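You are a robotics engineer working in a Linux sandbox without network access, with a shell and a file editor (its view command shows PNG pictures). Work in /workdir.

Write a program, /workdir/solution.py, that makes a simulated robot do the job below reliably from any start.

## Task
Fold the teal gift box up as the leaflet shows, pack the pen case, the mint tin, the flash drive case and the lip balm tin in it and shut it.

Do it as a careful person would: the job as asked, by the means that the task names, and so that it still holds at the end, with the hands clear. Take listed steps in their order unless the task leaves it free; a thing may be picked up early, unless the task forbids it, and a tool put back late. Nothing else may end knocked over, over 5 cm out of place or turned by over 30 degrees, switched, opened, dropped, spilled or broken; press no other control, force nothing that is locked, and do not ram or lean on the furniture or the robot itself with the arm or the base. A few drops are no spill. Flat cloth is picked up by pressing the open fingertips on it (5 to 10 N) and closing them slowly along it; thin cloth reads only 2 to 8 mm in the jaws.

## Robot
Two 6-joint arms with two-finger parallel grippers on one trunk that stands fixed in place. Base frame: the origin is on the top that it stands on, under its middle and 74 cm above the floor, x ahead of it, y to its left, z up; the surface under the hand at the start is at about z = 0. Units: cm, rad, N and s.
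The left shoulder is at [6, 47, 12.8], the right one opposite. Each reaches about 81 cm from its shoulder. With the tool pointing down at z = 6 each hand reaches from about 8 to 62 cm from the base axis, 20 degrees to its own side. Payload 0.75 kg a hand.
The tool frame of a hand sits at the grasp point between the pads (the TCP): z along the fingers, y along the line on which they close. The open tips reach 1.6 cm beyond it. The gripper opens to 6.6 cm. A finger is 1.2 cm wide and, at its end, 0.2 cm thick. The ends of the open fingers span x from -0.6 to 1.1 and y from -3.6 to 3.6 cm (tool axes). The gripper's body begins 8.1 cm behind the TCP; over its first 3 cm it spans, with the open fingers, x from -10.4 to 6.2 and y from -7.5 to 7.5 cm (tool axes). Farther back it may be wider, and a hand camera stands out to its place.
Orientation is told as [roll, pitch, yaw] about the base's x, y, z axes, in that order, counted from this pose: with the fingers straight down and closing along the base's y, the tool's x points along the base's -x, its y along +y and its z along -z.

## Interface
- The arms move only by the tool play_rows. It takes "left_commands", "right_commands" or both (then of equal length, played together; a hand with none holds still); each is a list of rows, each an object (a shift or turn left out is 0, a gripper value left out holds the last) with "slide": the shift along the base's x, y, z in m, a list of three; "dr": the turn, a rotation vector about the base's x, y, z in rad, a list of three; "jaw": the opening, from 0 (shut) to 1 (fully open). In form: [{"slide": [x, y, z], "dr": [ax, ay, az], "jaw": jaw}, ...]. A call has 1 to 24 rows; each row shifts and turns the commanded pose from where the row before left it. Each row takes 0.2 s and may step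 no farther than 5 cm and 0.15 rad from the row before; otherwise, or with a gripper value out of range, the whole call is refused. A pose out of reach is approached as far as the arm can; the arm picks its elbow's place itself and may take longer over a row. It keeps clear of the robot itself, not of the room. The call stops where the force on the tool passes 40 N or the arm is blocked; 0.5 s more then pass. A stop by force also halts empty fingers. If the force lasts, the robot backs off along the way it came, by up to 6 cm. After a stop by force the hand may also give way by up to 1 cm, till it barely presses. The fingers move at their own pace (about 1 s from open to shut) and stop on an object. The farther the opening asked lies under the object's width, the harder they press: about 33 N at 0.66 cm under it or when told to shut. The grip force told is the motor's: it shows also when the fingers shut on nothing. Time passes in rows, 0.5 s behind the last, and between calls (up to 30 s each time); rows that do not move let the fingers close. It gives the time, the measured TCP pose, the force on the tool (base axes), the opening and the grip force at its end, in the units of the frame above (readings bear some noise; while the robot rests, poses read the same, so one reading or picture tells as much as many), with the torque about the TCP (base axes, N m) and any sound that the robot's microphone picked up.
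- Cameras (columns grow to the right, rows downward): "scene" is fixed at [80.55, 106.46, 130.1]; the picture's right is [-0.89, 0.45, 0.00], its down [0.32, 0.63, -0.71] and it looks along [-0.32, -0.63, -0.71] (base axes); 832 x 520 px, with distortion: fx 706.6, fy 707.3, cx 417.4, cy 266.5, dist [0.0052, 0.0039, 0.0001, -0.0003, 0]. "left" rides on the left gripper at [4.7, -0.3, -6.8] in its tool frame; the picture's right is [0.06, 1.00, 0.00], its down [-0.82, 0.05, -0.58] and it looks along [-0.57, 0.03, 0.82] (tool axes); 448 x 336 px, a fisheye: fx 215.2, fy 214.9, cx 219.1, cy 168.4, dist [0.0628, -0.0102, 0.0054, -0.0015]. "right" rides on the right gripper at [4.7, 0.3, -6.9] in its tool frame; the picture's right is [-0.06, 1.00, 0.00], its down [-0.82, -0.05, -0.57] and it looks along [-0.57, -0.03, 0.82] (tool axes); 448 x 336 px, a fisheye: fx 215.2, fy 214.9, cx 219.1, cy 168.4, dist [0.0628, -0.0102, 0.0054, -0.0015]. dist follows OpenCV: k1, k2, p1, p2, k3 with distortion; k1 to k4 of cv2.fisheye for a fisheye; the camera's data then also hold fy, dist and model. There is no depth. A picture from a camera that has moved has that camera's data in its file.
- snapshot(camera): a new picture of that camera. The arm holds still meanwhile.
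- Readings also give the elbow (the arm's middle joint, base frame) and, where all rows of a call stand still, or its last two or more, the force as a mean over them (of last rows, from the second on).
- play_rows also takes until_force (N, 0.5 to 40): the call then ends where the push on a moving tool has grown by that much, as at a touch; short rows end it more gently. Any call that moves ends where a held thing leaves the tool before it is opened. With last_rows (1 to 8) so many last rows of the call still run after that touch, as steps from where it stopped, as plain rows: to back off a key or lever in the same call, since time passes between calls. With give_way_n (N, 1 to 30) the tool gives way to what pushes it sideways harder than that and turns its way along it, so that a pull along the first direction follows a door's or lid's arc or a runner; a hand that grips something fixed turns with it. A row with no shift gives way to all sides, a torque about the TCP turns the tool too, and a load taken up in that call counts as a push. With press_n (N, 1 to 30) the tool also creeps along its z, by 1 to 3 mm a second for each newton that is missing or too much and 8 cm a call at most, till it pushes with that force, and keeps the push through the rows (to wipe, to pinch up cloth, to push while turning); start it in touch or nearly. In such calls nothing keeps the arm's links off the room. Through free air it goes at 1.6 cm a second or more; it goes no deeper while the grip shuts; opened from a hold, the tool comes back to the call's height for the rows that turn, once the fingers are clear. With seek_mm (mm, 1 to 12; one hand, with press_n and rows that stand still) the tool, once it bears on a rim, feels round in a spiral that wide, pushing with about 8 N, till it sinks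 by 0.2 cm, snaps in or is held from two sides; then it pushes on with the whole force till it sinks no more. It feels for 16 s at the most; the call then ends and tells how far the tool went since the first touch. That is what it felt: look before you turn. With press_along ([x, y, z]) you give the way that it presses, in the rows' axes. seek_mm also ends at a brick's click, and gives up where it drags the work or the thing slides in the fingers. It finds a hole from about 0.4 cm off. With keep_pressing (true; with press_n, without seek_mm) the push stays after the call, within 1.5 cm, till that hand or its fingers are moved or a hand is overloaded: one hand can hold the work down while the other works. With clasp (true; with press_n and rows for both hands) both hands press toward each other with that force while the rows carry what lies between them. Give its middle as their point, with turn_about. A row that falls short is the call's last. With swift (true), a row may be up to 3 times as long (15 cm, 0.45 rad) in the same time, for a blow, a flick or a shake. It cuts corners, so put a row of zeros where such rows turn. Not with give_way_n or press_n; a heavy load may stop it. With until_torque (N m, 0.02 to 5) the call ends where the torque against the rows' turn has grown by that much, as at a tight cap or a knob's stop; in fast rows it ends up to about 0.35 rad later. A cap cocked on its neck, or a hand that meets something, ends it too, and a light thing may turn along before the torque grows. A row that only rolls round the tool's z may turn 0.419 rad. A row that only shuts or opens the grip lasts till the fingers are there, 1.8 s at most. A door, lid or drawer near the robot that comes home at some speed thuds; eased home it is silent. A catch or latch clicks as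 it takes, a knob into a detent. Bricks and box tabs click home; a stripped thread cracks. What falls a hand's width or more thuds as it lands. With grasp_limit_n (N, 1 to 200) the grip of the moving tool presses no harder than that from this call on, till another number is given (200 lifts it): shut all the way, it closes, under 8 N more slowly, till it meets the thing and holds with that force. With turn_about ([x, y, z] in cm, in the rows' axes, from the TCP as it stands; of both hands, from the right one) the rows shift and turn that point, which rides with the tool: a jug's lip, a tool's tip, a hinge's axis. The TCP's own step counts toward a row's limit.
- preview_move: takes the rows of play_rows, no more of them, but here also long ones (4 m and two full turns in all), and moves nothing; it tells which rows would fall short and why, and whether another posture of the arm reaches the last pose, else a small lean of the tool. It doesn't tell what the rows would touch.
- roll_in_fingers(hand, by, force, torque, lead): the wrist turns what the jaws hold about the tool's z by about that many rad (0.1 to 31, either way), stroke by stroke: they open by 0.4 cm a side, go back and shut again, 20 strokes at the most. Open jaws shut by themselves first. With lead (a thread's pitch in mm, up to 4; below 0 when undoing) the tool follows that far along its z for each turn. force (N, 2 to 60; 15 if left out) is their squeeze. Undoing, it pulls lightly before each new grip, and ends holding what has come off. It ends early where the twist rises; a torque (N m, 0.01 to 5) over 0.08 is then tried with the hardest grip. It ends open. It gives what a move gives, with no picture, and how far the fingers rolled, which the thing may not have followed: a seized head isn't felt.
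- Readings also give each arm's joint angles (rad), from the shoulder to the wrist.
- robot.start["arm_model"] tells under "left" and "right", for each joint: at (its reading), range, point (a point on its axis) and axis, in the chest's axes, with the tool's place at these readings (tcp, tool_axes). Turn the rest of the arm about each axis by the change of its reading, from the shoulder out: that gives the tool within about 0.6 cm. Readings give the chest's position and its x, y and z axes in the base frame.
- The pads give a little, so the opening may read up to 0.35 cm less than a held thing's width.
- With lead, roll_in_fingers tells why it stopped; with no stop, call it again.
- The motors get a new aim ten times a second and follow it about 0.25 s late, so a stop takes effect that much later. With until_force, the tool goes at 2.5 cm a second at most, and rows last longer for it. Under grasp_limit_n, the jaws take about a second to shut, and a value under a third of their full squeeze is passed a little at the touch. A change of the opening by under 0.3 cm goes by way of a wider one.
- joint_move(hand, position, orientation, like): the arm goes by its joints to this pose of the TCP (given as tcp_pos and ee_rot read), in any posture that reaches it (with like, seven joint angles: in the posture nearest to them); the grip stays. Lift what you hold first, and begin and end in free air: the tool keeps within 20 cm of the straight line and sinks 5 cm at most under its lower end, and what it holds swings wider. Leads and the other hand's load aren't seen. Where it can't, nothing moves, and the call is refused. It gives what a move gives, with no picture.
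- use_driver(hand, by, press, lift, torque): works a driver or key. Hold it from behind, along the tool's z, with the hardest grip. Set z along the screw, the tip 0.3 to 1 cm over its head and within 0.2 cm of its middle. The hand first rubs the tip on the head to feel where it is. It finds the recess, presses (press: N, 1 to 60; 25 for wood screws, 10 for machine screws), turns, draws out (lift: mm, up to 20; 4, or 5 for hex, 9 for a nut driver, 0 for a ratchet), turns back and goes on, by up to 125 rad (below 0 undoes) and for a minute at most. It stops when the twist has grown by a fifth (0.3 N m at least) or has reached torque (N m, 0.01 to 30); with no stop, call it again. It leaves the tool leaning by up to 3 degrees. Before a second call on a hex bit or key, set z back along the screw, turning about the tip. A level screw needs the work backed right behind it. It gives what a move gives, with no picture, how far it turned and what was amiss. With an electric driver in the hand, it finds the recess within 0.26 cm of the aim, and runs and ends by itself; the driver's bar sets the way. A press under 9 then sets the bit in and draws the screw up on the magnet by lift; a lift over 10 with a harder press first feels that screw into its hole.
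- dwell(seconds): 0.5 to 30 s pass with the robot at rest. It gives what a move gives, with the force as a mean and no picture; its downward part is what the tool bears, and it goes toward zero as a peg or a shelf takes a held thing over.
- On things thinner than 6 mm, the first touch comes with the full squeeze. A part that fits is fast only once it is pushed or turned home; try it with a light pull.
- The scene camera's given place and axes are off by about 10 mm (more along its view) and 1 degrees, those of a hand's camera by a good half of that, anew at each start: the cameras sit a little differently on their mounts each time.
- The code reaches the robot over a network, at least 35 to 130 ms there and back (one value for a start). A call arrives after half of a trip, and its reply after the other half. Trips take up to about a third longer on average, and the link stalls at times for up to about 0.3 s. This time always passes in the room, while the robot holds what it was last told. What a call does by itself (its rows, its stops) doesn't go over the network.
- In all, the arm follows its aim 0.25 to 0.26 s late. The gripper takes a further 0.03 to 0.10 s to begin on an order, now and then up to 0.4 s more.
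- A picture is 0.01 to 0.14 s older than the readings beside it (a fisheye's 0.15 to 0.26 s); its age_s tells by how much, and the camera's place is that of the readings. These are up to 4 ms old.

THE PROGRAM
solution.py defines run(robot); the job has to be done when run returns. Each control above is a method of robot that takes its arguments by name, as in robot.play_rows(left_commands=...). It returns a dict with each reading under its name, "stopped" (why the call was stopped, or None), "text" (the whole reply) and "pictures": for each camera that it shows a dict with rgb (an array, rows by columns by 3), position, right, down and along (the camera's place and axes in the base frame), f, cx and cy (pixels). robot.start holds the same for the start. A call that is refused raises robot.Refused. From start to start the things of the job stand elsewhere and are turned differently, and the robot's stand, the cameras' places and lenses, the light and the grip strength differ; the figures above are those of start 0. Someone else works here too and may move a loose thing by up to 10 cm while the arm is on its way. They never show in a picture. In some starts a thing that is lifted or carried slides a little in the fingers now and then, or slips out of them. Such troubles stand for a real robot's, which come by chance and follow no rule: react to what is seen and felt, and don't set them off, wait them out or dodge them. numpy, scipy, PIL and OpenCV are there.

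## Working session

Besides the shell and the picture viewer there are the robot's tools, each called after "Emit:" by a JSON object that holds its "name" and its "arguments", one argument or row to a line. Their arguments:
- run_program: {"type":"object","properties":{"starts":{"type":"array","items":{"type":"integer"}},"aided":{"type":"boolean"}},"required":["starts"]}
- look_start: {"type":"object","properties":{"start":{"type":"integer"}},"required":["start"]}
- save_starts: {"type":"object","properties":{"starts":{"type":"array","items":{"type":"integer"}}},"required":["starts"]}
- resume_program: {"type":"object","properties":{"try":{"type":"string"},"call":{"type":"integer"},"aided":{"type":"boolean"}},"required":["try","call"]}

Start 0 reads:
clock: 0.0
left_tcp_pos: [34.29, 42.51, 31.26]
left_ee_rot: [0.002, 0.009, 0.0]
left_contact_force: [0.1, -0.9, 0.7]
left_wrist_torque: [0.01, -0.01, -0.02]
left_opening: 6.61
left_finger_force: 0.0
left_joint angles: [0.157, -0.201, 0.0, 1.506, 0.0, 1.845, 0.157]
left_elbow: [5.88, 47.06, 43.05]
right_tcp_pos: [39.6, -46.93, 20.46]
right_ee_rot: [0.0, 0.009, -0.002]
right_contact_force: [0.2, 0.5, -0.3]
right_wrist_torque: [0.03, 0.01, 0.03]
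right_opening: 6.58
right_finger_force: 0.0
right_joint angles: [0.002, -0.066, 0.0, 1.728, 0.0, 1.491, 0.002]
right_elbow: [10.02, -47.11, 43.11]
chest position: [-0.01, 0.01, 12.79]
chest axes: [[1.0, 0.0, 0.0], [0.0, 1.0, 0.0], [0.0, 0.0, 1.0]]
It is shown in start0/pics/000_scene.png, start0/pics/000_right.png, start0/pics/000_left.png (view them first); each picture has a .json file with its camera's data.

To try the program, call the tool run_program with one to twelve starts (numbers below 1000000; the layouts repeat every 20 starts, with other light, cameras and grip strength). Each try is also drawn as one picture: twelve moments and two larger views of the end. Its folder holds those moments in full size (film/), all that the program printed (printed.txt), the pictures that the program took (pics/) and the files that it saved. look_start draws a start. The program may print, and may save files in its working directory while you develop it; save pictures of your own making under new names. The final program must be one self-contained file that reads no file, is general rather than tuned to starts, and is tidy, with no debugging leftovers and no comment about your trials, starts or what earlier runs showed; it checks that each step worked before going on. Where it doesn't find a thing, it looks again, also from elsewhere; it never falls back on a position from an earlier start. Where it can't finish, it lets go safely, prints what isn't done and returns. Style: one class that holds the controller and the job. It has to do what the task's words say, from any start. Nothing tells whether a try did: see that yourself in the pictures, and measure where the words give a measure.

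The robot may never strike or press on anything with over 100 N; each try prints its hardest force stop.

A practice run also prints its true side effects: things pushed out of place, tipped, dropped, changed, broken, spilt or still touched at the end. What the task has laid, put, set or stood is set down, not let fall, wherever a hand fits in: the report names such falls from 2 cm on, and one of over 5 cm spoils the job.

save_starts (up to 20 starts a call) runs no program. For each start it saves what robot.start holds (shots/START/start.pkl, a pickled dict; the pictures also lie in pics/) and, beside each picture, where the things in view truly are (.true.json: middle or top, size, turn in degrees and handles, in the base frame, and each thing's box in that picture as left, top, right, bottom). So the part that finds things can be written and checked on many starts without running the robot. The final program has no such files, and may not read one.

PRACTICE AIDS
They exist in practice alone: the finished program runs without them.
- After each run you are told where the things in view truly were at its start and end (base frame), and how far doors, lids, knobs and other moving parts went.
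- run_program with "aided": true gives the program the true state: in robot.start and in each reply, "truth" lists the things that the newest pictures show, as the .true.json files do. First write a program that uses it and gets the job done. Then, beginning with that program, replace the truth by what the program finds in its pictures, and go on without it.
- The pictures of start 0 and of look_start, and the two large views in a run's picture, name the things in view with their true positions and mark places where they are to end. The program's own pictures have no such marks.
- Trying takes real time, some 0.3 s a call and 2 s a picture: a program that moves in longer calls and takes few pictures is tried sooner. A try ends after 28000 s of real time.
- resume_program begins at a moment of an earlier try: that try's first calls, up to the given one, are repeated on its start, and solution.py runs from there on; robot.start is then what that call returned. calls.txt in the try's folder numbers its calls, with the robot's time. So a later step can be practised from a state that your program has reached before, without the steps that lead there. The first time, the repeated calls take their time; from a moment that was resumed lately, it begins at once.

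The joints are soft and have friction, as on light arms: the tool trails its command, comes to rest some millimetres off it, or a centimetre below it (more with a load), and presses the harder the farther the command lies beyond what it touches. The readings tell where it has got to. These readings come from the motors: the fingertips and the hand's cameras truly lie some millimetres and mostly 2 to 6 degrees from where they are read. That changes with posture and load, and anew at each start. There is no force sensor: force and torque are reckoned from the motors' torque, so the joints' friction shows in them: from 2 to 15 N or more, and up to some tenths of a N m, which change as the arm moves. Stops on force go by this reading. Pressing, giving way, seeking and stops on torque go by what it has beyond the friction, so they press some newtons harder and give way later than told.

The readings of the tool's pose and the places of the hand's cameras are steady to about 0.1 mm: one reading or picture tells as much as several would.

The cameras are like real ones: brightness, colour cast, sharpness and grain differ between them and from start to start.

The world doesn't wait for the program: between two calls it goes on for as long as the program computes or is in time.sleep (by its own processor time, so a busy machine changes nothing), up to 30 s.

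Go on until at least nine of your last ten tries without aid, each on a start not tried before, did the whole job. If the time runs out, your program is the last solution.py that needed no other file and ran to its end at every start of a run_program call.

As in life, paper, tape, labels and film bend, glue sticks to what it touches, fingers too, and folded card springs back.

```bash
cd /workdir; ls -laR . | head -50; for f in start0/pics/*.json; do echo $f; cat $f; echo; done; nproc; free -g; python3 -c "import cv2, numpy, scipy; print(cv2.__version__, numpy.__version__, scipy.__version__)"
```

```text
.:
total 16
drwxr-xr-x  4 agent agent 4096 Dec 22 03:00 .
drwxr-xr-x 22 root  root  4096 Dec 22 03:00 ..
drwxr-xr-x  2 agent agent 4096 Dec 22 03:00 pics
drwxr-xr-x  3 agent agent 4096 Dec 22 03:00 start0

./pics:
total 8
drwxr-xr-x 2 agent agent 4096 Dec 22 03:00 .
drwxr-xr-x 4 agent agent 4096 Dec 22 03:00 ..

./start0:
total 12
drwxr-xr-x 3 agent agent 4096 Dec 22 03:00 .
drwxr-xr-x 4 agent agent 4096 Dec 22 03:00 ..
drwxr-xr-x 2 agent agent 4096 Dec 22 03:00 pics

./start0/pics:
total 1036
drwxr-xr-x 2 agent agent   4096 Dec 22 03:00 .
drwxr-xr-x 3 agent agent   4096 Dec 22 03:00 ..
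-rw-r--r-- 1 agent agent    270 Jan  1  1970 000_left.json
-rw-r--r-- 1 agent agent 215581 Jan  1  1970 000_left.png
-rw-r--r-- 1 agent agent    274 Jan  1  1970 000_right.json
-rw-r--r-- 1 agent agent 195730 Jan  1  1970 000_right.png
-rw-r--r-- 1 agent agent    273 Jan  1  1970 000_scene.json
-rw-r--r-- 1 agent agent 625096 Jan  1  1970 000_scene.png
start0/pics/000_left.json
{"position": [29.54, 42.25, 38.21], "right": [-0.0613, 0.9981, 0.0009], "down": [0.8219, 0.05, 0.5674], "along": [0.5663, 0.0355, -0.8234], "f": 215.2, "cx": 219.1, "cy": 168.4, "fy": 214.9, "dist": [0.0628, -0.0102, 0.0054, -0.0015], "model": "fisheye", "age_s": 0.179}
start0/pics/000_right.json
{"position": [35.0, -46.55, 27.39], "right": [0.0607, 0.9981, -0.0016], "down": [0.8224, -0.0491, 0.5667], "along": [0.5656, -0.0357, -0.8239], "f": 215.2, "cx": 219.1, "cy": 168.4, "fy": 214.9, "dist": [0.0628, -0.0102, 0.0054, -0.0015], "model": "fisheye", "age_s": 0.232}
start0/pics/000_scene.json
{"position": [80.55, 106.46, 130.1], "right": [-0.8948, 0.4464, 0.0], "down": [0.3163, 0.6339, -0.7057], "along": [-0.3151, -0.6315, -0.7085], "f": 706.6, "cx": 417.4, "cy": 266.5, "fy": 707.3, "dist": [0.0052, 0.0039, 0.0001, -0.0003, 0], "model": "radial", "age_s": 0.07}
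2
               total        used        free      shared  buff/cache   available
Mem:               3           0           3           0           0           3
Swap:              0           0           0
4.12.0 2.3.5 1.16.1
```

View /workdir/start0/pics/000_scene.png

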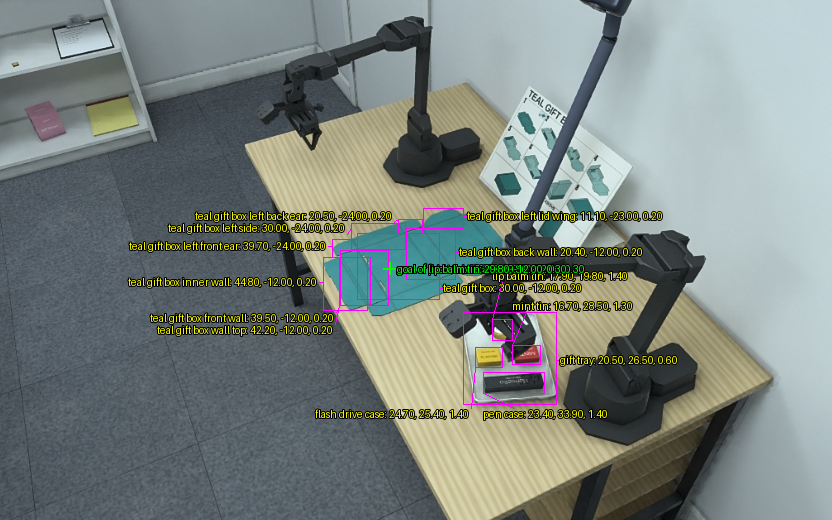

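View /workdir/start0/pics/000_right.png

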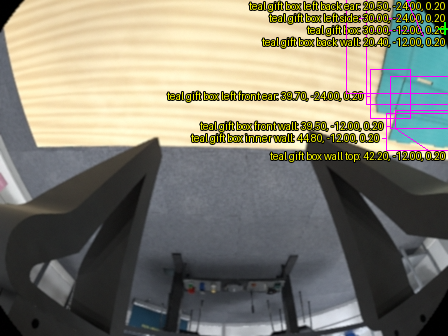

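View /workdir/start0/pics/000_left.png

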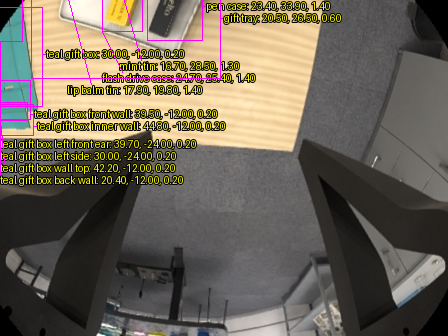

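Emit:
{"name": "save_starts", "arguments": {
  "starts": [0,1,2,3,4,5,6,7,8,9,10,11,12,13,14,15,16,17,18,19]
}}

```text
shots/0: start.pkl, pics/000_scene.true.json, pics/000_right.true.json, pics/000_left.true.json
shots/1: start.pkl, pics/000_scene.true.json, pics/000_right.true.json, pics/000_left.true.json
shots/2: start.pkl, pics/000_scene.true.json, pics/000_right.true.json, pics/000_left.true.json
shots/3: start.pkl, pics/000_scene.true.json, pics/000_right.true.json, pics/000_left.true.json
shots/4: start.pkl, pics/000_scene.true.json, pics/000_right.true.json, pics/000_left.true.json
shots/5: start.pkl, pics/000_scene.true.json, pics/000_right.true.json, pics/000_left.true.json
shots/6: start.pkl, pics/000_scene.true.json, pics/000_right.true.json, pics/000_left.true.json
shots/7: start.pkl, pics/000_scene.true.json, pics/000_right.true.json, pics/000_left.true.json
shots/8: start.pkl, pics/000_scene.true.json, pics/000_right.true.json, pics/000_left.true.json
shots/9: start.pkl, pics/000_scene.true.json, pics/000_right.true.json, pics/000_left.true.json
shots/10: start.pkl, pics/000_scene.true.json, pics/000_right.true.json, pics/000_left.true.json
shots/11: start.pkl, pics/000_scene.true.json, pics/000_right.true.json, pics/000_left.true.json
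shots/12: start.pkl, pics/000_scene.true.json, pics/000_right.true.json, pics/000_left.true.json
shots/13: start.pkl, pics/000_scene.true.json, pics/000_right.true.json, pics/000_left.true.json
shots/14: start.pkl, pics/000_scene.true.json, pics/000_right.true.json, pics/000_left.true.json
shots/15: start.pkl, pics/000_scene.true.json, pics/000_right.true.json, pics/000_left.true.json
shots/16: start.pkl, pics/000_scene.true.json, pics/000_right.true.json, pics/000_left.true.json
shots/17: start.pkl, pics/000_scene.true.json, pics/000_right.true.json, pics/000_left.true.json
shots/18: start.pkl, pics/000_scene.true.json, pics/000_right.true.json, pics/000_left.true.json
shots/19: start.pkl, pics/000_scene.true.json, pics/000_right.true.json, pics/000_left.true.json
```

```bash
cd /workdir; ls -la shots/0 shots/0/pics; cat shots/0/pics/000_scene.true.json; echo; python3 -c "
import pickle, pprint
d=pickle.load(open('shots/0/start.pkl','rb'))
for k,v in d.items():
    if k=='pictures':
        for c,p in v.items(): print(c,{a:(b if a!='rgb' else b.shape) for a,b in p.items()})
    else: print(k); pprint.pprint(v, width=200)
"
```

```text
shots/0:
total 2168
drwxr-xr-x  3 agent agent    4096 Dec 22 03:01 .
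drwxr-xr-x 22 agent agent    4096 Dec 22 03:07 ..
drwxr-xr-x  2 agent agent    4096 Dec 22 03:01 pics
-rw-r--r--  1 agent agent 2206046 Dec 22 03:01 start.pkl

shots/0/pics:
total 1016
drwxr-xr-x 2 agent agent   4096 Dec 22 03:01 .
drwxr-xr-x 3 agent agent   4096 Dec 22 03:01 ..
-rw-r--r-- 1 agent agent    270 Jan  1  1970 000_left.json
-rw-r--r-- 1 agent agent 197853 Jan  1  1970 000_left.png
-rw-r--r-- 1 agent agent   2810 Jan  1  1970 000_left.true.json
-rw-r--r-- 1 agent agent    274 Jan  1  1970 000_right.json
-rw-r--r-- 1 agent agent 185201 Jan  1  1970 000_right.png
-rw-r--r-- 1 agent agent   2707 Jan  1  1970 000_right.true.json
-rw-r--r-- 1 agent agent    273 Jan  1  1970 000_scene.json
-rw-r--r-- 1 agent agent 615038 Jan  1  1970 000_scene.png
-rw-r--r-- 1 agent agent   2886 Jan  1  1970 000_scene.true.json
{"time_s": 0.0, "things": [{"name": "teal gift box", "centre": [30.0, -12.0, 0.2], "size": [19.3, 14.3, 0.3], "yaw": 90.0, "tilt": 0, "foot_top_z": [0.0, 0.3], "box": [357, 233, 439, 299]}, {"name": "pen case", "centre": [23.4, 33.9, 1.4], "size": [13.0, 3.2, 2.0], "yaw": -22.0, "tilt": 0, "foot_top_z": [0.4, 2.4], "box": [483, 372, 544, 393]}, {"name": "teal gift box inside", "top": [29.8, -12.0, 0.3], "size": [16.6, 10.6], "yaw": 90.0}, {"name": "mint tin", "centre": [16.7, 28.5, 1.3], "size": [5.6, 3.8, 1.8], "yaw": -22.0, "tilt": 0, "foot_top_z": [0.4, 2.2], "box": [512, 345, 540, 364]}, {"name": "flash drive case", "centre": [24.7, 25.4, 1.4], "size": [5.4, 4.0, 1.9], "yaw": -22.0, "tilt": 0, "foot_top_z": [0.4, 2.3], "box": [475, 347, 502, 367]}, {"name": "lip balm tin", "centre": [17.9, 19.8, 1.4], "size": [5.0, 5.0, 1.9], "yaw": -22.0, "tilt": 0, "foot_top_z": [0.4, 2.3], "box": [492, 319, 512, 340]}, {"name": "teal gift box left front ear", "centre":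 [39.7, -24.0, 0.2], "handles": [[42.0, -23.0, 0.2]], "moves": "turns", "axis": [0.0, -1.0, 0.0], "pivot": [36.8, -24.1, 0.2], "now": -0.0, "shut_open": [90.0, 0.0], "box": [332, 239, 357, 257]}, {"name": "teal gift box left side", "centre": [30.0, -24.0, 0.2], "moves": "turns", "axis": [-1.0, 0.0, 0.0], "pivot": [30.0, -21.7, 0.2], "now": 0.0, "shut_open": [90.0, 0.0], "box": [351, 223, 405, 249]}, {"name": "teal gift box left back ear", "centre": [20.5, -24.0, 0.2], "handles": [[18.5, -23.0, 0.2]], "moves": "turns", "axis": [0.0, 1.0, 0.0], "pivot": [23.1, -24.1, 0.2], "now": 0.0, "shut_open": [90.0, 0.0], "box": [398, 219, 422, 233]}, {"name": "gift tray", "centre": [20.5, 26.5, 0.6], "size": [18.0, 24.0, 1.2], "yaw": -22.0, "tilt": 0, "foot_top_z": [0.0, 1.2], "box": [463, 312, 556, 404]}, {"name": "teal gift box front wall", "centre": [39.5, -12.0, 0.2], "moves": "turns", "axis": [0.0, -1.0, 0.0], "pivot": [37.1, -12.0, 0.2], "now": -0.0, "shut_open": [90.0, 0.0], "box": [340, 250, 388, 305]}, {"name": "teal gift box wall top", "centre": [42.2, -12.0, 0.2], "moves": "turns", "axis": [0.0, -1.0, 0.0], "pivot": [41.8, -12.0, 0.2], "now": -0.0, "shut_open": [90.0, 0.0], "box": [339, 257, 370, 305]}, {"name": "teal gift box inner wall", "centre": [44.8, -12.0, 0.2], "handles": [[46.3, -12.0, 0.2]], "moves": "turns", "axis": [0.0, -1.0, 0.0], "pivot": [42.5, -12.0, 0.2], "now": 0.0, "shut_open": [90.0, 0.0], "box": [323, 257, 367, 310]}, {"name": "teal gift box left lid wing", "centre": [11.1, -23.0, 0.2], "handles": [[10.1, -24.3, 0.2]], "moves": "turns", "axis": [-1.0, 0.0, 0.0], "pivot": [11.4, -21.2, 0.2], "now": 0.0, "shut_open": [90.0, 0.0], "box": [423, 208, 463, 228]}, {"name": "teal gift box back wall", "centre": [20.4, -12.0, 0.2], "moves": "turns", "axis": [0.0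, 1.0, 0.0], "pivot": [22.8, -12.0, 0.2], "now": -0.0, "shut_open": [90.0, 0.0], "box": [406, 228, 455, 279]}]}
stopped
None
text
('clock: 0.0\n'
 'left_tcp_pos: [34.29, 42.51, 31.26]\n'
 'left_ee_rot: [0.002, 0.009, 0.0]\n'
 'left_contact_force: [0.1, -0.9, 0.7]\n'
 'left_wrist_torque: [0.01, -0.01, -0.02]\n'
 'left_opening: 6.61\n'
 'left_finger_force: 0.0\n'
 'left_joint angles: [0.157, -0.201, 0.0, 1.506, 0.0, 1.845, 0.157]\n'
 'left_elbow: [5.88, 47.06, 43.05]\n'
 'right_tcp_pos: [39.6, -46.93, 20.46]\n'
 'right_ee_rot: [0.0, 0.009, -0.002]\n'
 'right_contact_force: [0.2, 0.5, -0.3]\n'
 'right_wrist_torque: [0.03, 0.01, 0.03]\n'
 'right_opening: 6.58\n'
 'right_finger_force: 0.0\n'
 'right_joint angles: [0.002, -0.066, 0.0, 1.728, 0.0, 1.491, 0.002]\n'
 'right_elbow: [10.02, -47.11, 43.11]\n'
 'chest position: [-0.01, 0.01, 12.79]\n'
 'chest axes: [[1.0, 0.0, 0.0], [0.0, 1.0, 0.0], [0.0, 0.0, 1.0]]')
clock
0.0
left_tcp_pos
[34.29, 42.51, 31.26]
left_ee_rot
[0.002, 0.009, 0.0]
left_contact_force
[0.1, -0.9, 0.7]
left_wrist_torque
[0.01, -0.01, -0.02]
left_opening
6.61
left_finger_force
0.0
left_joint angles
[0.157, -0.201, 0.0, 1.506, 0.0, 1.845, 0.157]
left_elbow
[5.88, 47.06, 43.05]
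right_tcp_pos
[39.6, -46.93, 20.46]
right_ee_rot
[0.0, 0.009, -0.002]
right_contact_force
[0.2, 0.5, -0.3]
right_wrist_torque
[0.03, 0.01, 0.03]
right_opening
6.58
right_finger_force
0.0
right_joint angles
[0.002, -0.066, 0.0, 1.728, 0.0, 1.491, 0.002]
right_elbow
[10.02, -47.11, 43.11]
chest position
[-0.01, 0.01, 12.79]
chest axes
[[1.0, 0.0, 0.0], [0.0, 1.0, 0.0], [0.0, 0.0, 1.0]]
scene {'position': array([ 80.55, 106.46, 130.1 ]), 'right': array([-0.8948,  0.4464,  0.    ]), 'down': array([ 0.3163,  0.6339, -0.7057]), 'along': array([-0.3151, -0.6315, -0.7085]), 'f': 706.6, 'cx': 417.4, 'cy': 266.5, 'fy': 707.3, 'dist': array([ 0.0052,  0.0039,  0.0001, -0.0003,  0.    ]), 'model': 'radial', 'age_s': 0.07, 'rgb': (520, 832, 3)}
right {'position': array([ 35.  , -46.55,  27.39]), 'right': array([ 0.0607,  0.9981, -0.0016]), 'down': array([ 0.8224, -0.0491,  0.5667]), 'along': array([ 0.5656, -0.0357, -0.8239]), 'f': 215.2, 'cx': 219.1, 'cy': 168.4, 'fy': 214.9, 'dist': array([ 0.0628, -0.0102,  0.0054, -0.0015]), 'model': 'fisheye', 'age_s': 0.232, 'rgb': (336, 448, 3)}
left {'position': array([29.54, 42.25, 38.21]), 'right': array([-6.130e-02,  9.981e-01,  9.000e-04]), 'down': array([0.8219, 0.05  , 0.5674]), 'along': array([ 0.5663,  0.0355, -0.8234]), 'f': 215.2, 'cx': 219.1, 'cy': 168.4, 'fy': 214.9, 'dist': array([ 0.0628, -0.0102,  0.0054, -0.0015]), 'model': 'fisheye', 'age_s': 0.179, 'rgb': (336, 448, 3)}
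arm_model
{'left': {'at': [0.1576, -0.20054, 0.0, 1.50657, 0.0, 1.84499, 0.15743],
          'axis': [[0.0, 0.0, -1.0], [0.1569, 0.9876, 0.0], [0.0, 0.0, 0.0], [0.1569, 0.9876, 0.0], [-0.9532, 0.1515, -0.2616], [0.1569, 0.9876, 0.0], [0.0095, -0.0015, 1.0]],
          'point': [[6.0, 47.0, -4.8], [6.0, 47.0, 0.0], [6.0, 47.0, 0.0], [5.86, 47.02, 30.59], [24.93, 43.99, 35.82], [34.46, 42.48, 38.44], [34.36, 42.49, 27.96]],
          'range': [[-3.05433, 3.05433], [-1.81514, 1.22173], [0.0, 0.0], [0.03491, 3.10669], [-3.05433, 3.05433], [-1.8326, 2.19911], [-3.05433, 3.05433]],
          'slides': [False, False, False, False, False, False, False],
          'tcp': [34.28, 42.51, 18.46],
          'tool_axes': [[-1.0, -0.0006, 0.0087], [-0.0006, 1.0, 0.0015], [-0.0087, 0.0015, -1.0]]},
 'right': {'at': [0.00122, -0.0672, 0.0, 1.7277, 0.0007, 1.49121, 0.00209],
           'axis': [[0.0, 0.0, 1.0], [-0.0013, 1.0, 0.0], [0.0, 0.0, 0.0], [-0.0013, 1.0, 0.0], [0.996, 0.0013, -0.0897], [-0.0012, 1.0, 0.0007], [-0.0103, 0.0007, -0.9999]],
           'point': [[6.0, -47.0, -4.8], [6.0, -47.0, 0.0], [6.0, -47.0, 0.0], [9.93, -46.99, 30.34], [29.85, -46.97, 28.54], [39.81, -46.96, 27.65], [39.7, -46.95, 17.17]],
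           'range': [[-3.05433, 3.05433], [-1.81514, 1.22173], [0.0, 0.0], [0.03491, 3.10669], [-3.05433, 3.05433], [-1.8326, 2.19911], [-3.05433, 3.05433]],
           'slides': [False, False, False, False, False, False, False],
           'tcp': [39.61, -46.94, 7.67],
           'tool_axes': [[-1.0, 0.0017, 0.0095], [0.0017, 1.0, 0.0007], [-0.0095, 0.0007, -1.0]]}}
```

View /workdir/shots/0/pics/000_scene.png

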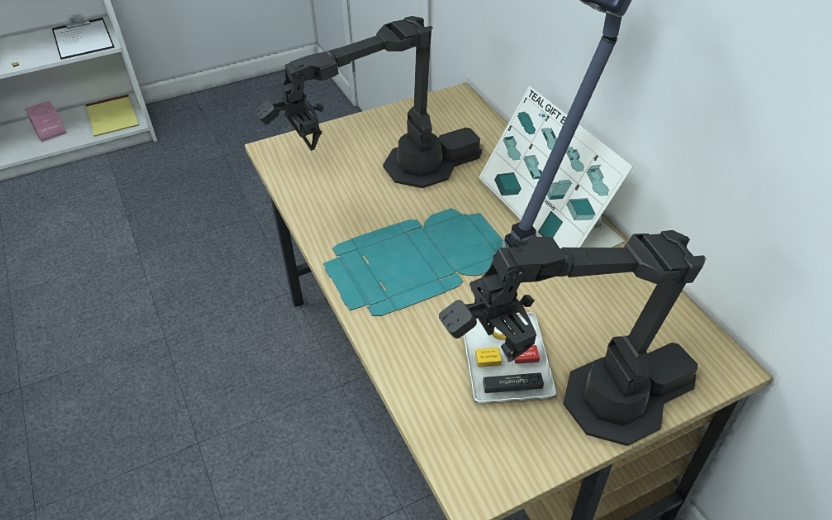

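```bash
cd /workdir; mkdir -p v; python3 -c "
import json
for s in range(20):
    T={}
    for c in ['scene','left','right']:
        for t in json.load(open(f'shots/{s}/pics/000_{c}.true.json'))['things']:
            T[t['name']]=t
    print('---',s, json.load(open(f'shots/{s}/pics/000_scene.json'))['position'])
    for n,t in T.items():
        if 'size' in t: print('  ',n,t.get('centre',t.get('top')),t['size'],t['yaw'])
"
python3 -c "
import cv2, numpy as np
for k in range(4):
    ims=[cv2.imread(f'/workdir/shots/{s}/pics/000_scene.png') for s in range(k*6,min(20,k*6+6))]
    while len(ims)<6: ims.append(np.zeros_like(ims[0]))
    cv2.imwrite(f'/workdir/v/m{k}.png',np.vstack([np.hstack(ims[i:i+2]) for i in (0,2,4)]))
"
```

```text
--- 0 [80.55, 106.46, 130.1]
   teal gift box [30.0, -12.0, 0.2] [19.3, 14.3, 0.3] 90.0
   pen case [23.4, 33.9, 1.4] [13.0, 3.2, 2.0] -22.0
   teal gift box inside [29.8, -12.0, 0.3] [16.6, 10.6] 90.0
   mint tin [16.7, 28.5, 1.3] [5.6, 3.8, 1.8] -22.0
   flash drive case [24.7, 25.4, 1.4] [5.4, 4.0, 1.9] -22.0
   lip balm tin [17.9, 19.8, 1.4] [5.0, 5.0, 1.9] -22.0
   gift tray [20.5, 26.5, 0.6] [18.0, 24.0, 1.2] -22.0
--- 1 [90.41, 121.0, 111.33]
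   teal gift box [30.0, -17.0, 0.2] [19.3, 14.3, 0.3] 90.0
   pen case [13.5, 29.6, 1.4] [13.0, 3.2, 2.0] 51.0
   teal gift box inside [29.8, -17.0, 0.3] [16.6, 10.6] 90.0
   mint tin [16.6, 21.5, 1.3] [5.6, 3.8, 1.8] 51.0
   flash drive case [22.0, 28.3, 1.4] [5.4, 4.0, 1.9] 51.0
   lip balm tin [25.3, 20.1, 1.4] [5.0, 5.0, 1.9] 51.0
   gift tray [19.7, 24.6, 0.6] [18.0, 24.0, 1.2] 51.0
--- 2 [61.17, -56.19, 64.54]
   teal gift box [20.0, -17.0, 0.2] [19.3, 14.3, 0.3] 90.0
   pen case [20.3, 19.2, 1.4] [13.0, 3.2, 2.0] -103.0
   teal gift box inside [19.8, -17.0, 0.3] [16.6, 10.6] 90.0
   mint tin [13.9, 25.0, 1.3] [5.6, 3.8, 1.8] -103.0
   flash drive case [12.0, 16.6, 1.4] [5.4, 4.0, 1.9] -103.0
   lip balm tin [5.5, 22.5, 1.4] [5.0, 5.0, 1.9] -103.0
   gift tray [12.5, 20.9, 0.6] [18.0, 24.0, 1.2] -103.0
--- 3 [30.37, -60.97, 72.2]
   teal gift box [20.0, -17.0, 0.2] [19.3, 14.3, 0.3] 90.0
   pen case [22.4, 21.3, 1.4] [13.0, 3.2, 2.0] -126.0
   teal gift box inside [19.8, -17.0, 0.3] [16.6, 10.6] 90.0
   mint tin [18.9, 29.2, 1.3] [5.6, 3.8, 1.8] -126.0
   flash drive case [13.8, 22.3, 1.4] [5.4, 4.0, 1.9] -126.0
   lip balm tin [10.2, 30.3, 1.4] [5.0, 5.0, 1.9] -126.0
   gift tray [16.0, 26.0, 0.6] [18.0, 24.0, 1.2] -126.0
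--- 4 [79.91, 94.1, 133.72]
   teal gift box [20.0, -17.0, 0.2] [19.3, 14.3, 0.3] 90.0
   pen case [25.7, 21.4, 1.4] [13.0, 3.2, 2.0] -115.0
   teal gift box inside [19.8, -17.0, 0.3] [16.6, 10.6] 90.0
   mint tin [20.7, 28.5, 1.3] [5.6, 3.8, 1.8] -115.0
   flash drive case [17.1, 20.7, 1.4] [5.4, 4.0, 1.9] -115.0
   lip balm tin [11.9, 27.8, 1.4] [5.0, 5.0, 1.9] -115.0
   gift tray [18.4, 24.8, 0.6] [18.0, 24.0, 1.2] -115.0
--- 5 [137.65, 112.46, 144.6]
   teal gift box [20.0, -17.0, 0.2] [19.3, 14.3, 0.3] 90.0
   pen case [24.7, 28.2, 1.4] [13.0, 3.2, 2.0] -25.0
   teal gift box inside [19.8, -17.0, 0.3] [16.6, 10.6] 90.0
   mint tin [17.7, 23.3, 1.3] [5.6, 3.8, 1.8] -25.0
   flash drive case [25.4, 19.6, 1.4] [5.4, 4.0, 1.9] -25.0
   lip balm tin [18.3, 14.5, 1.4] [5.0, 5.0, 1.9] -25.0
   gift tray [21.3, 21.0, 0.6] [18.0, 24.0, 1.2] -25.0
--- 6 [56.08, 45.18, 80.79]
   teal gift box [20.0, -17.0, 0.2] [19.3, 14.3, 0.3] 90.0
   pen case [23.3, 23.2, 1.4] [13.0, 3.2, 2.0] -73.0
   teal gift box inside [19.8, -17.0, 0.3] [16.6, 10.6] 90.0
   mint tin [14.9, 25.2, 1.3] [5.6, 3.8, 1.8] -73.0
   flash drive case [17.4, 16.9, 1.4] [5.4, 4.0, 1.9] -73.0
   lip balm tin [8.8, 18.8, 1.4] [5.0, 5.0, 1.9] -73.0
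   gift tray [15.7, 20.9, 0.6] [18.0, 24.0, 1.2] -73.0
--- 7 [96.67, 105.68, 110.17]
   teal gift box [20.0, -17.0, 0.2] [19.3, 14.3, 0.3] 90.0
   pen case [25.7, 21.1, 1.4] [13.0, 3.2, 2.0] -97.0
   teal gift box inside [19.8, -17.0, 0.3] [16.6, 10.6] 90.0
   mint tin [18.8, 26.3, 1.3] [5.6, 3.8, 1.8] -97.0
   flash drive case [17.7, 17.8, 1.4] [5.4, 4.0, 1.9] -97.0
   lip balm tin [10.6, 22.9, 1.4] [5.0, 5.0, 1.9] -97.0
   gift tray [17.8, 22.1, 0.6] [18.0, 24.0, 1.2] -97.0
--- 8 [113.18, 96.28, 104.57]
   teal gift box [20.0, -12.0, 0.2] [19.3, 14.3, 0.3] 90.0
   pen case [22.8, 31.9, 1.4] [13.0, 3.2, 2.0] 10.0
   teal gift box inside [19.8, -12.0, 0.3] [16.6, 10.6] 90.0
   mint tin [19.9, 23.8, 1.3] [5.6, 3.8, 1.8] 10.0
   flash drive case [28.4, 25.3, 1.4] [5.4, 4.0, 1.9] 10.0
   lip balm tin [25.5, 16.9, 1.4] [5.0, 5.0, 1.9] 10.0
   gift tray [24.3, 24.0, 0.6] [18.0, 24.0, 1.2] 10.0
--- 9 [57.13, -44.34, 89.15]
   teal gift box [20.0, -17.0, 0.2] [19.3, 14.3, 0.3] 90.0
   pen case [12.1, 31.6, 1.4] [13.0, 3.2, 2.0] 13.0
   teal gift box inside [19.8, -17.0, 0.3] [16.6, 10.6] 90.0
   mint tin [9.6, 23.3, 1.3] [5.6, 3.8, 1.8] 13.0
   flash drive case [18.0, 25.2, 1.4] [5.4, 4.0, 1.9] 13.0
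   lip balm tin [15.4, 16.8, 1.4] [5.0, 5.0, 1.9] 13.0
   gift tray [13.9, 23.8, 0.6] [18.0, 24.0, 1.2] 13.0
--- 10 [74.72, -52.09, 72.72]
   teal gift box [30.0, -17.0, 0.2] [19.3, 14.3, 0.3] 90.0
   pen case [26.4, 20.5, 1.4] [13.0, 3.2, 2.0] 82.0
   teal gift box inside [29.8, -17.0, 0.3] [16.6, 10.6] 90.0
   mint tin [33.2, 15.2, 1.3] [5.6, 3.8, 1.8] 82.0
   flash drive case [34.5, 23.7, 1.4] [5.4, 4.0, 1.9] 82.0
   lip balm tin [41.5, 18.3, 1.4] [5.0, 5.0, 1.9] 82.0
   gift tray [34.3, 19.3, 0.6] [18.0, 24.0, 1.2] 82.0
--- 11 [82.51, -61.48, 62.72]
   teal gift box [30.0, -17.0, 0.2] [19.3, 14.3, 0.3] 90.0
   pen case [24.5, 14.1, 1.4] [13.0, 3.2, 2.0] 96.0
   teal gift box inside [29.8, -17.0, 0.3] [16.6, 10.6] 90.0
   mint tin [32.4, 10.5, 1.3] [5.6, 3.8, 1.8] 96.0
   flash drive case [31.5, 19.1, 1.4] [5.4, 4.0, 1.9] 96.0
   lip balm tin [39.6, 15.6, 1.4] [5.0, 5.0, 1.9] 96.0
   gift tray [32.5, 14.9, 0.6] [18.0, 24.0, 1.2] 96.0
--- 12 [44.76, -69.09, 60.75]
   teal gift box [20.0, -17.0, 0.2] [19.3, 14.3, 0.3] 90.0
   pen case [12.8, 18.1, 1.4] [13.0, 3.2, 2.0] 153.0
   teal gift box inside [19.8, -17.0, 0.3] [16.6, 10.6] 90.0
   mint tin [20.1, 22.8, 1.3] [5.6, 3.8, 1.8] 153.0
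   flash drive case [12.4, 26.7, 1.4] [5.4, 4.0, 1.9] 153.0
   lip balm tin [19.7, 31.6, 1.4] [5.0, 5.0, 1.9] 153.0
   gift tray [16.5, 25.2, 0.6] [18.0, 24.0, 1.2] 153.0
--- 13 [122.0, 84.5, 124.11]
   teal gift box [25.0, -12.0, 0.2] [19.3, 14.3, 0.3] 90.0
   pen case [35.9, 22.8, 1.4] [13.0, 3.2, 2.0] -118.0
   teal gift box inside [24.8, -12.0, 0.3] [16.6, 10.6] 90.0
   mint tin [31.3, 30.2, 1.3] [5.6, 3.8, 1.8] -118.0
   flash drive case [27.3, 22.6, 1.4] [5.4, 4.0, 1.9] -118.0
   lip balm tin [22.5, 30.0, 1.4] [5.0, 5.0, 1.9] -118.0
   gift tray [28.9, 26.6, 0.6] [18.0, 24.0, 1.2] -118.0
--- 14 [74.09, -102.79, 119.98]
   teal gift box [25.0, -12.0, 0.2] [19.3, 14.3, 0.3] 90.0
   pen case [26.1, 21.7, 1.4] [13.0, 3.2, 2.0] -94.0
   teal gift box inside [24.8, -12.0, 0.3] [16.6, 10.6] 90.0
   mint tin [18.9, 26.6, 1.3] [5.6, 3.8, 1.8] -94.0
   flash drive case [18.3, 18.0, 1.4] [5.4, 4.0, 1.9] -94.0
   lip balm tin [10.9, 22.8, 1.4] [5.0, 5.0, 1.9] -94.0
--- 15 [41.31, -72.6, 59.08]
   teal gift box [20.0, -17.0, 0.2] [19.3, 14.3, 0.3] 90.0
   pen case [14.0, 16.7, 1.4] [13.0, 3.2, 2.0] 142.0
   teal gift box inside [19.8, -17.0, 0.3] [16.6, 10.6] 90.0
   mint tin [22.0, 19.9, 1.3] [5.6, 3.8, 1.8] 142.0
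   flash drive case [15.2, 25.3, 1.4] [5.4, 4.0, 1.9] 142.0
   lip balm tin [23.4, 28.7, 1.4] [5.0, 5.0, 1.9] 142.0
   gift tray [18.9, 23.0, 0.6] [18.0, 24.0, 1.2] 142.0
--- 16 [90.99, 102.69, 126.76]
   teal gift box [25.0, -17.0, 0.2] [19.3, 14.3, 0.3] 90.0
   pen case [22.0, 34.1, 1.4] [13.0, 3.2, 2.0] -19.0
   teal gift box inside [24.8, -17.0, 0.3] [16.6, 10.6] 90.0
   mint tin [15.5, 28.3, 1.3] [5.6, 3.8, 1.8] -19.0
   flash drive case [23.7, 25.6, 1.4] [5.4, 4.0, 1.9] -19.0
   lip balm tin [17.2, 19.7, 1.4] [5.0, 5.0, 1.9] -19.0
   gift tray [19.5, 26.5, 0.6] [18.0, 24.0, 1.2] -19.0
--- 17 [-23.94, 53.68, 74.83]
   teal gift box [10.0, 17.0, 0.2] [19.3, 14.3, 0.3] -90.0
   pen case [18.2, -12.3, 1.4] [13.0, 3.2, 2.0] -3.0
   teal gift box inside [10.2, 17.0, 0.3] [16.6, 10.6] -90.0
   mint tin [13.5, -19.5, 1.3] [5.6, 3.8, 1.8] -3.0
   flash drive case [22.1, -20.0, 1.4] [5.4, 4.0, 1.9] -3.0
   lip balm tin [17.4, -27.4, 1.4] [5.0, 5.0, 1.9] -3.0
   gift box leaflet [51.1, 14.3, 13.3] [42.0, 19.3, 26.5] -94.0
   gift tray [17.8, -20.2, 0.6] [18.0, 24.0, 1.2] -3.0
--- 18 [73.45, -74.21, 94.85]
   teal gift box [25.0, -12.0, 0.2] [19.3, 14.3, 0.3] 90.0
   pen case [19.9, 32.3, 1.4] [13.0, 3.2, 2.0] 57.0
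   teal gift box inside [24.8, -12.0, 0.3] [16.6, 10.6] 90.0
   mint tin [23.9, 24.6, 1.3] [5.6, 3.8, 1.8] 57.0
   flash drive case [28.6, 31.8, 1.4] [5.4, 4.0, 1.9] 57.0
   lip balm tin [32.7, 24.0, 1.4] [5.0, 5.0, 1.9] 57.0
   gift tray [26.7, 27.9, 0.6] [18.0, 24.0, 1.2] 57.0
--- 19 [45.55, 71.2, 112.36]
   teal gift box [20.0, -17.0, 0.2] [19.3, 14.3, 0.3] 90.0
   pen case [15.3, 15.2, 1.4] [13.0, 3.2, 2.0] 136.0
   teal gift box inside [19.8, -17.0, 0.3] [16.6, 10.6] 90.0
   mint tin [23.6, 17.5, 1.3] [5.6, 3.8, 1.8] 136.0
   flash drive case [17.4, 23.5, 1.4] [5.4, 4.0, 1.9] 136.0
   lip balm tin [25.9, 26.1, 1.4] [5.0, 5.0, 1.9] 136.0
   gift tray [20.9, 20.9, 0.6] [18.0, 24.0, 1.2] 136.0
```

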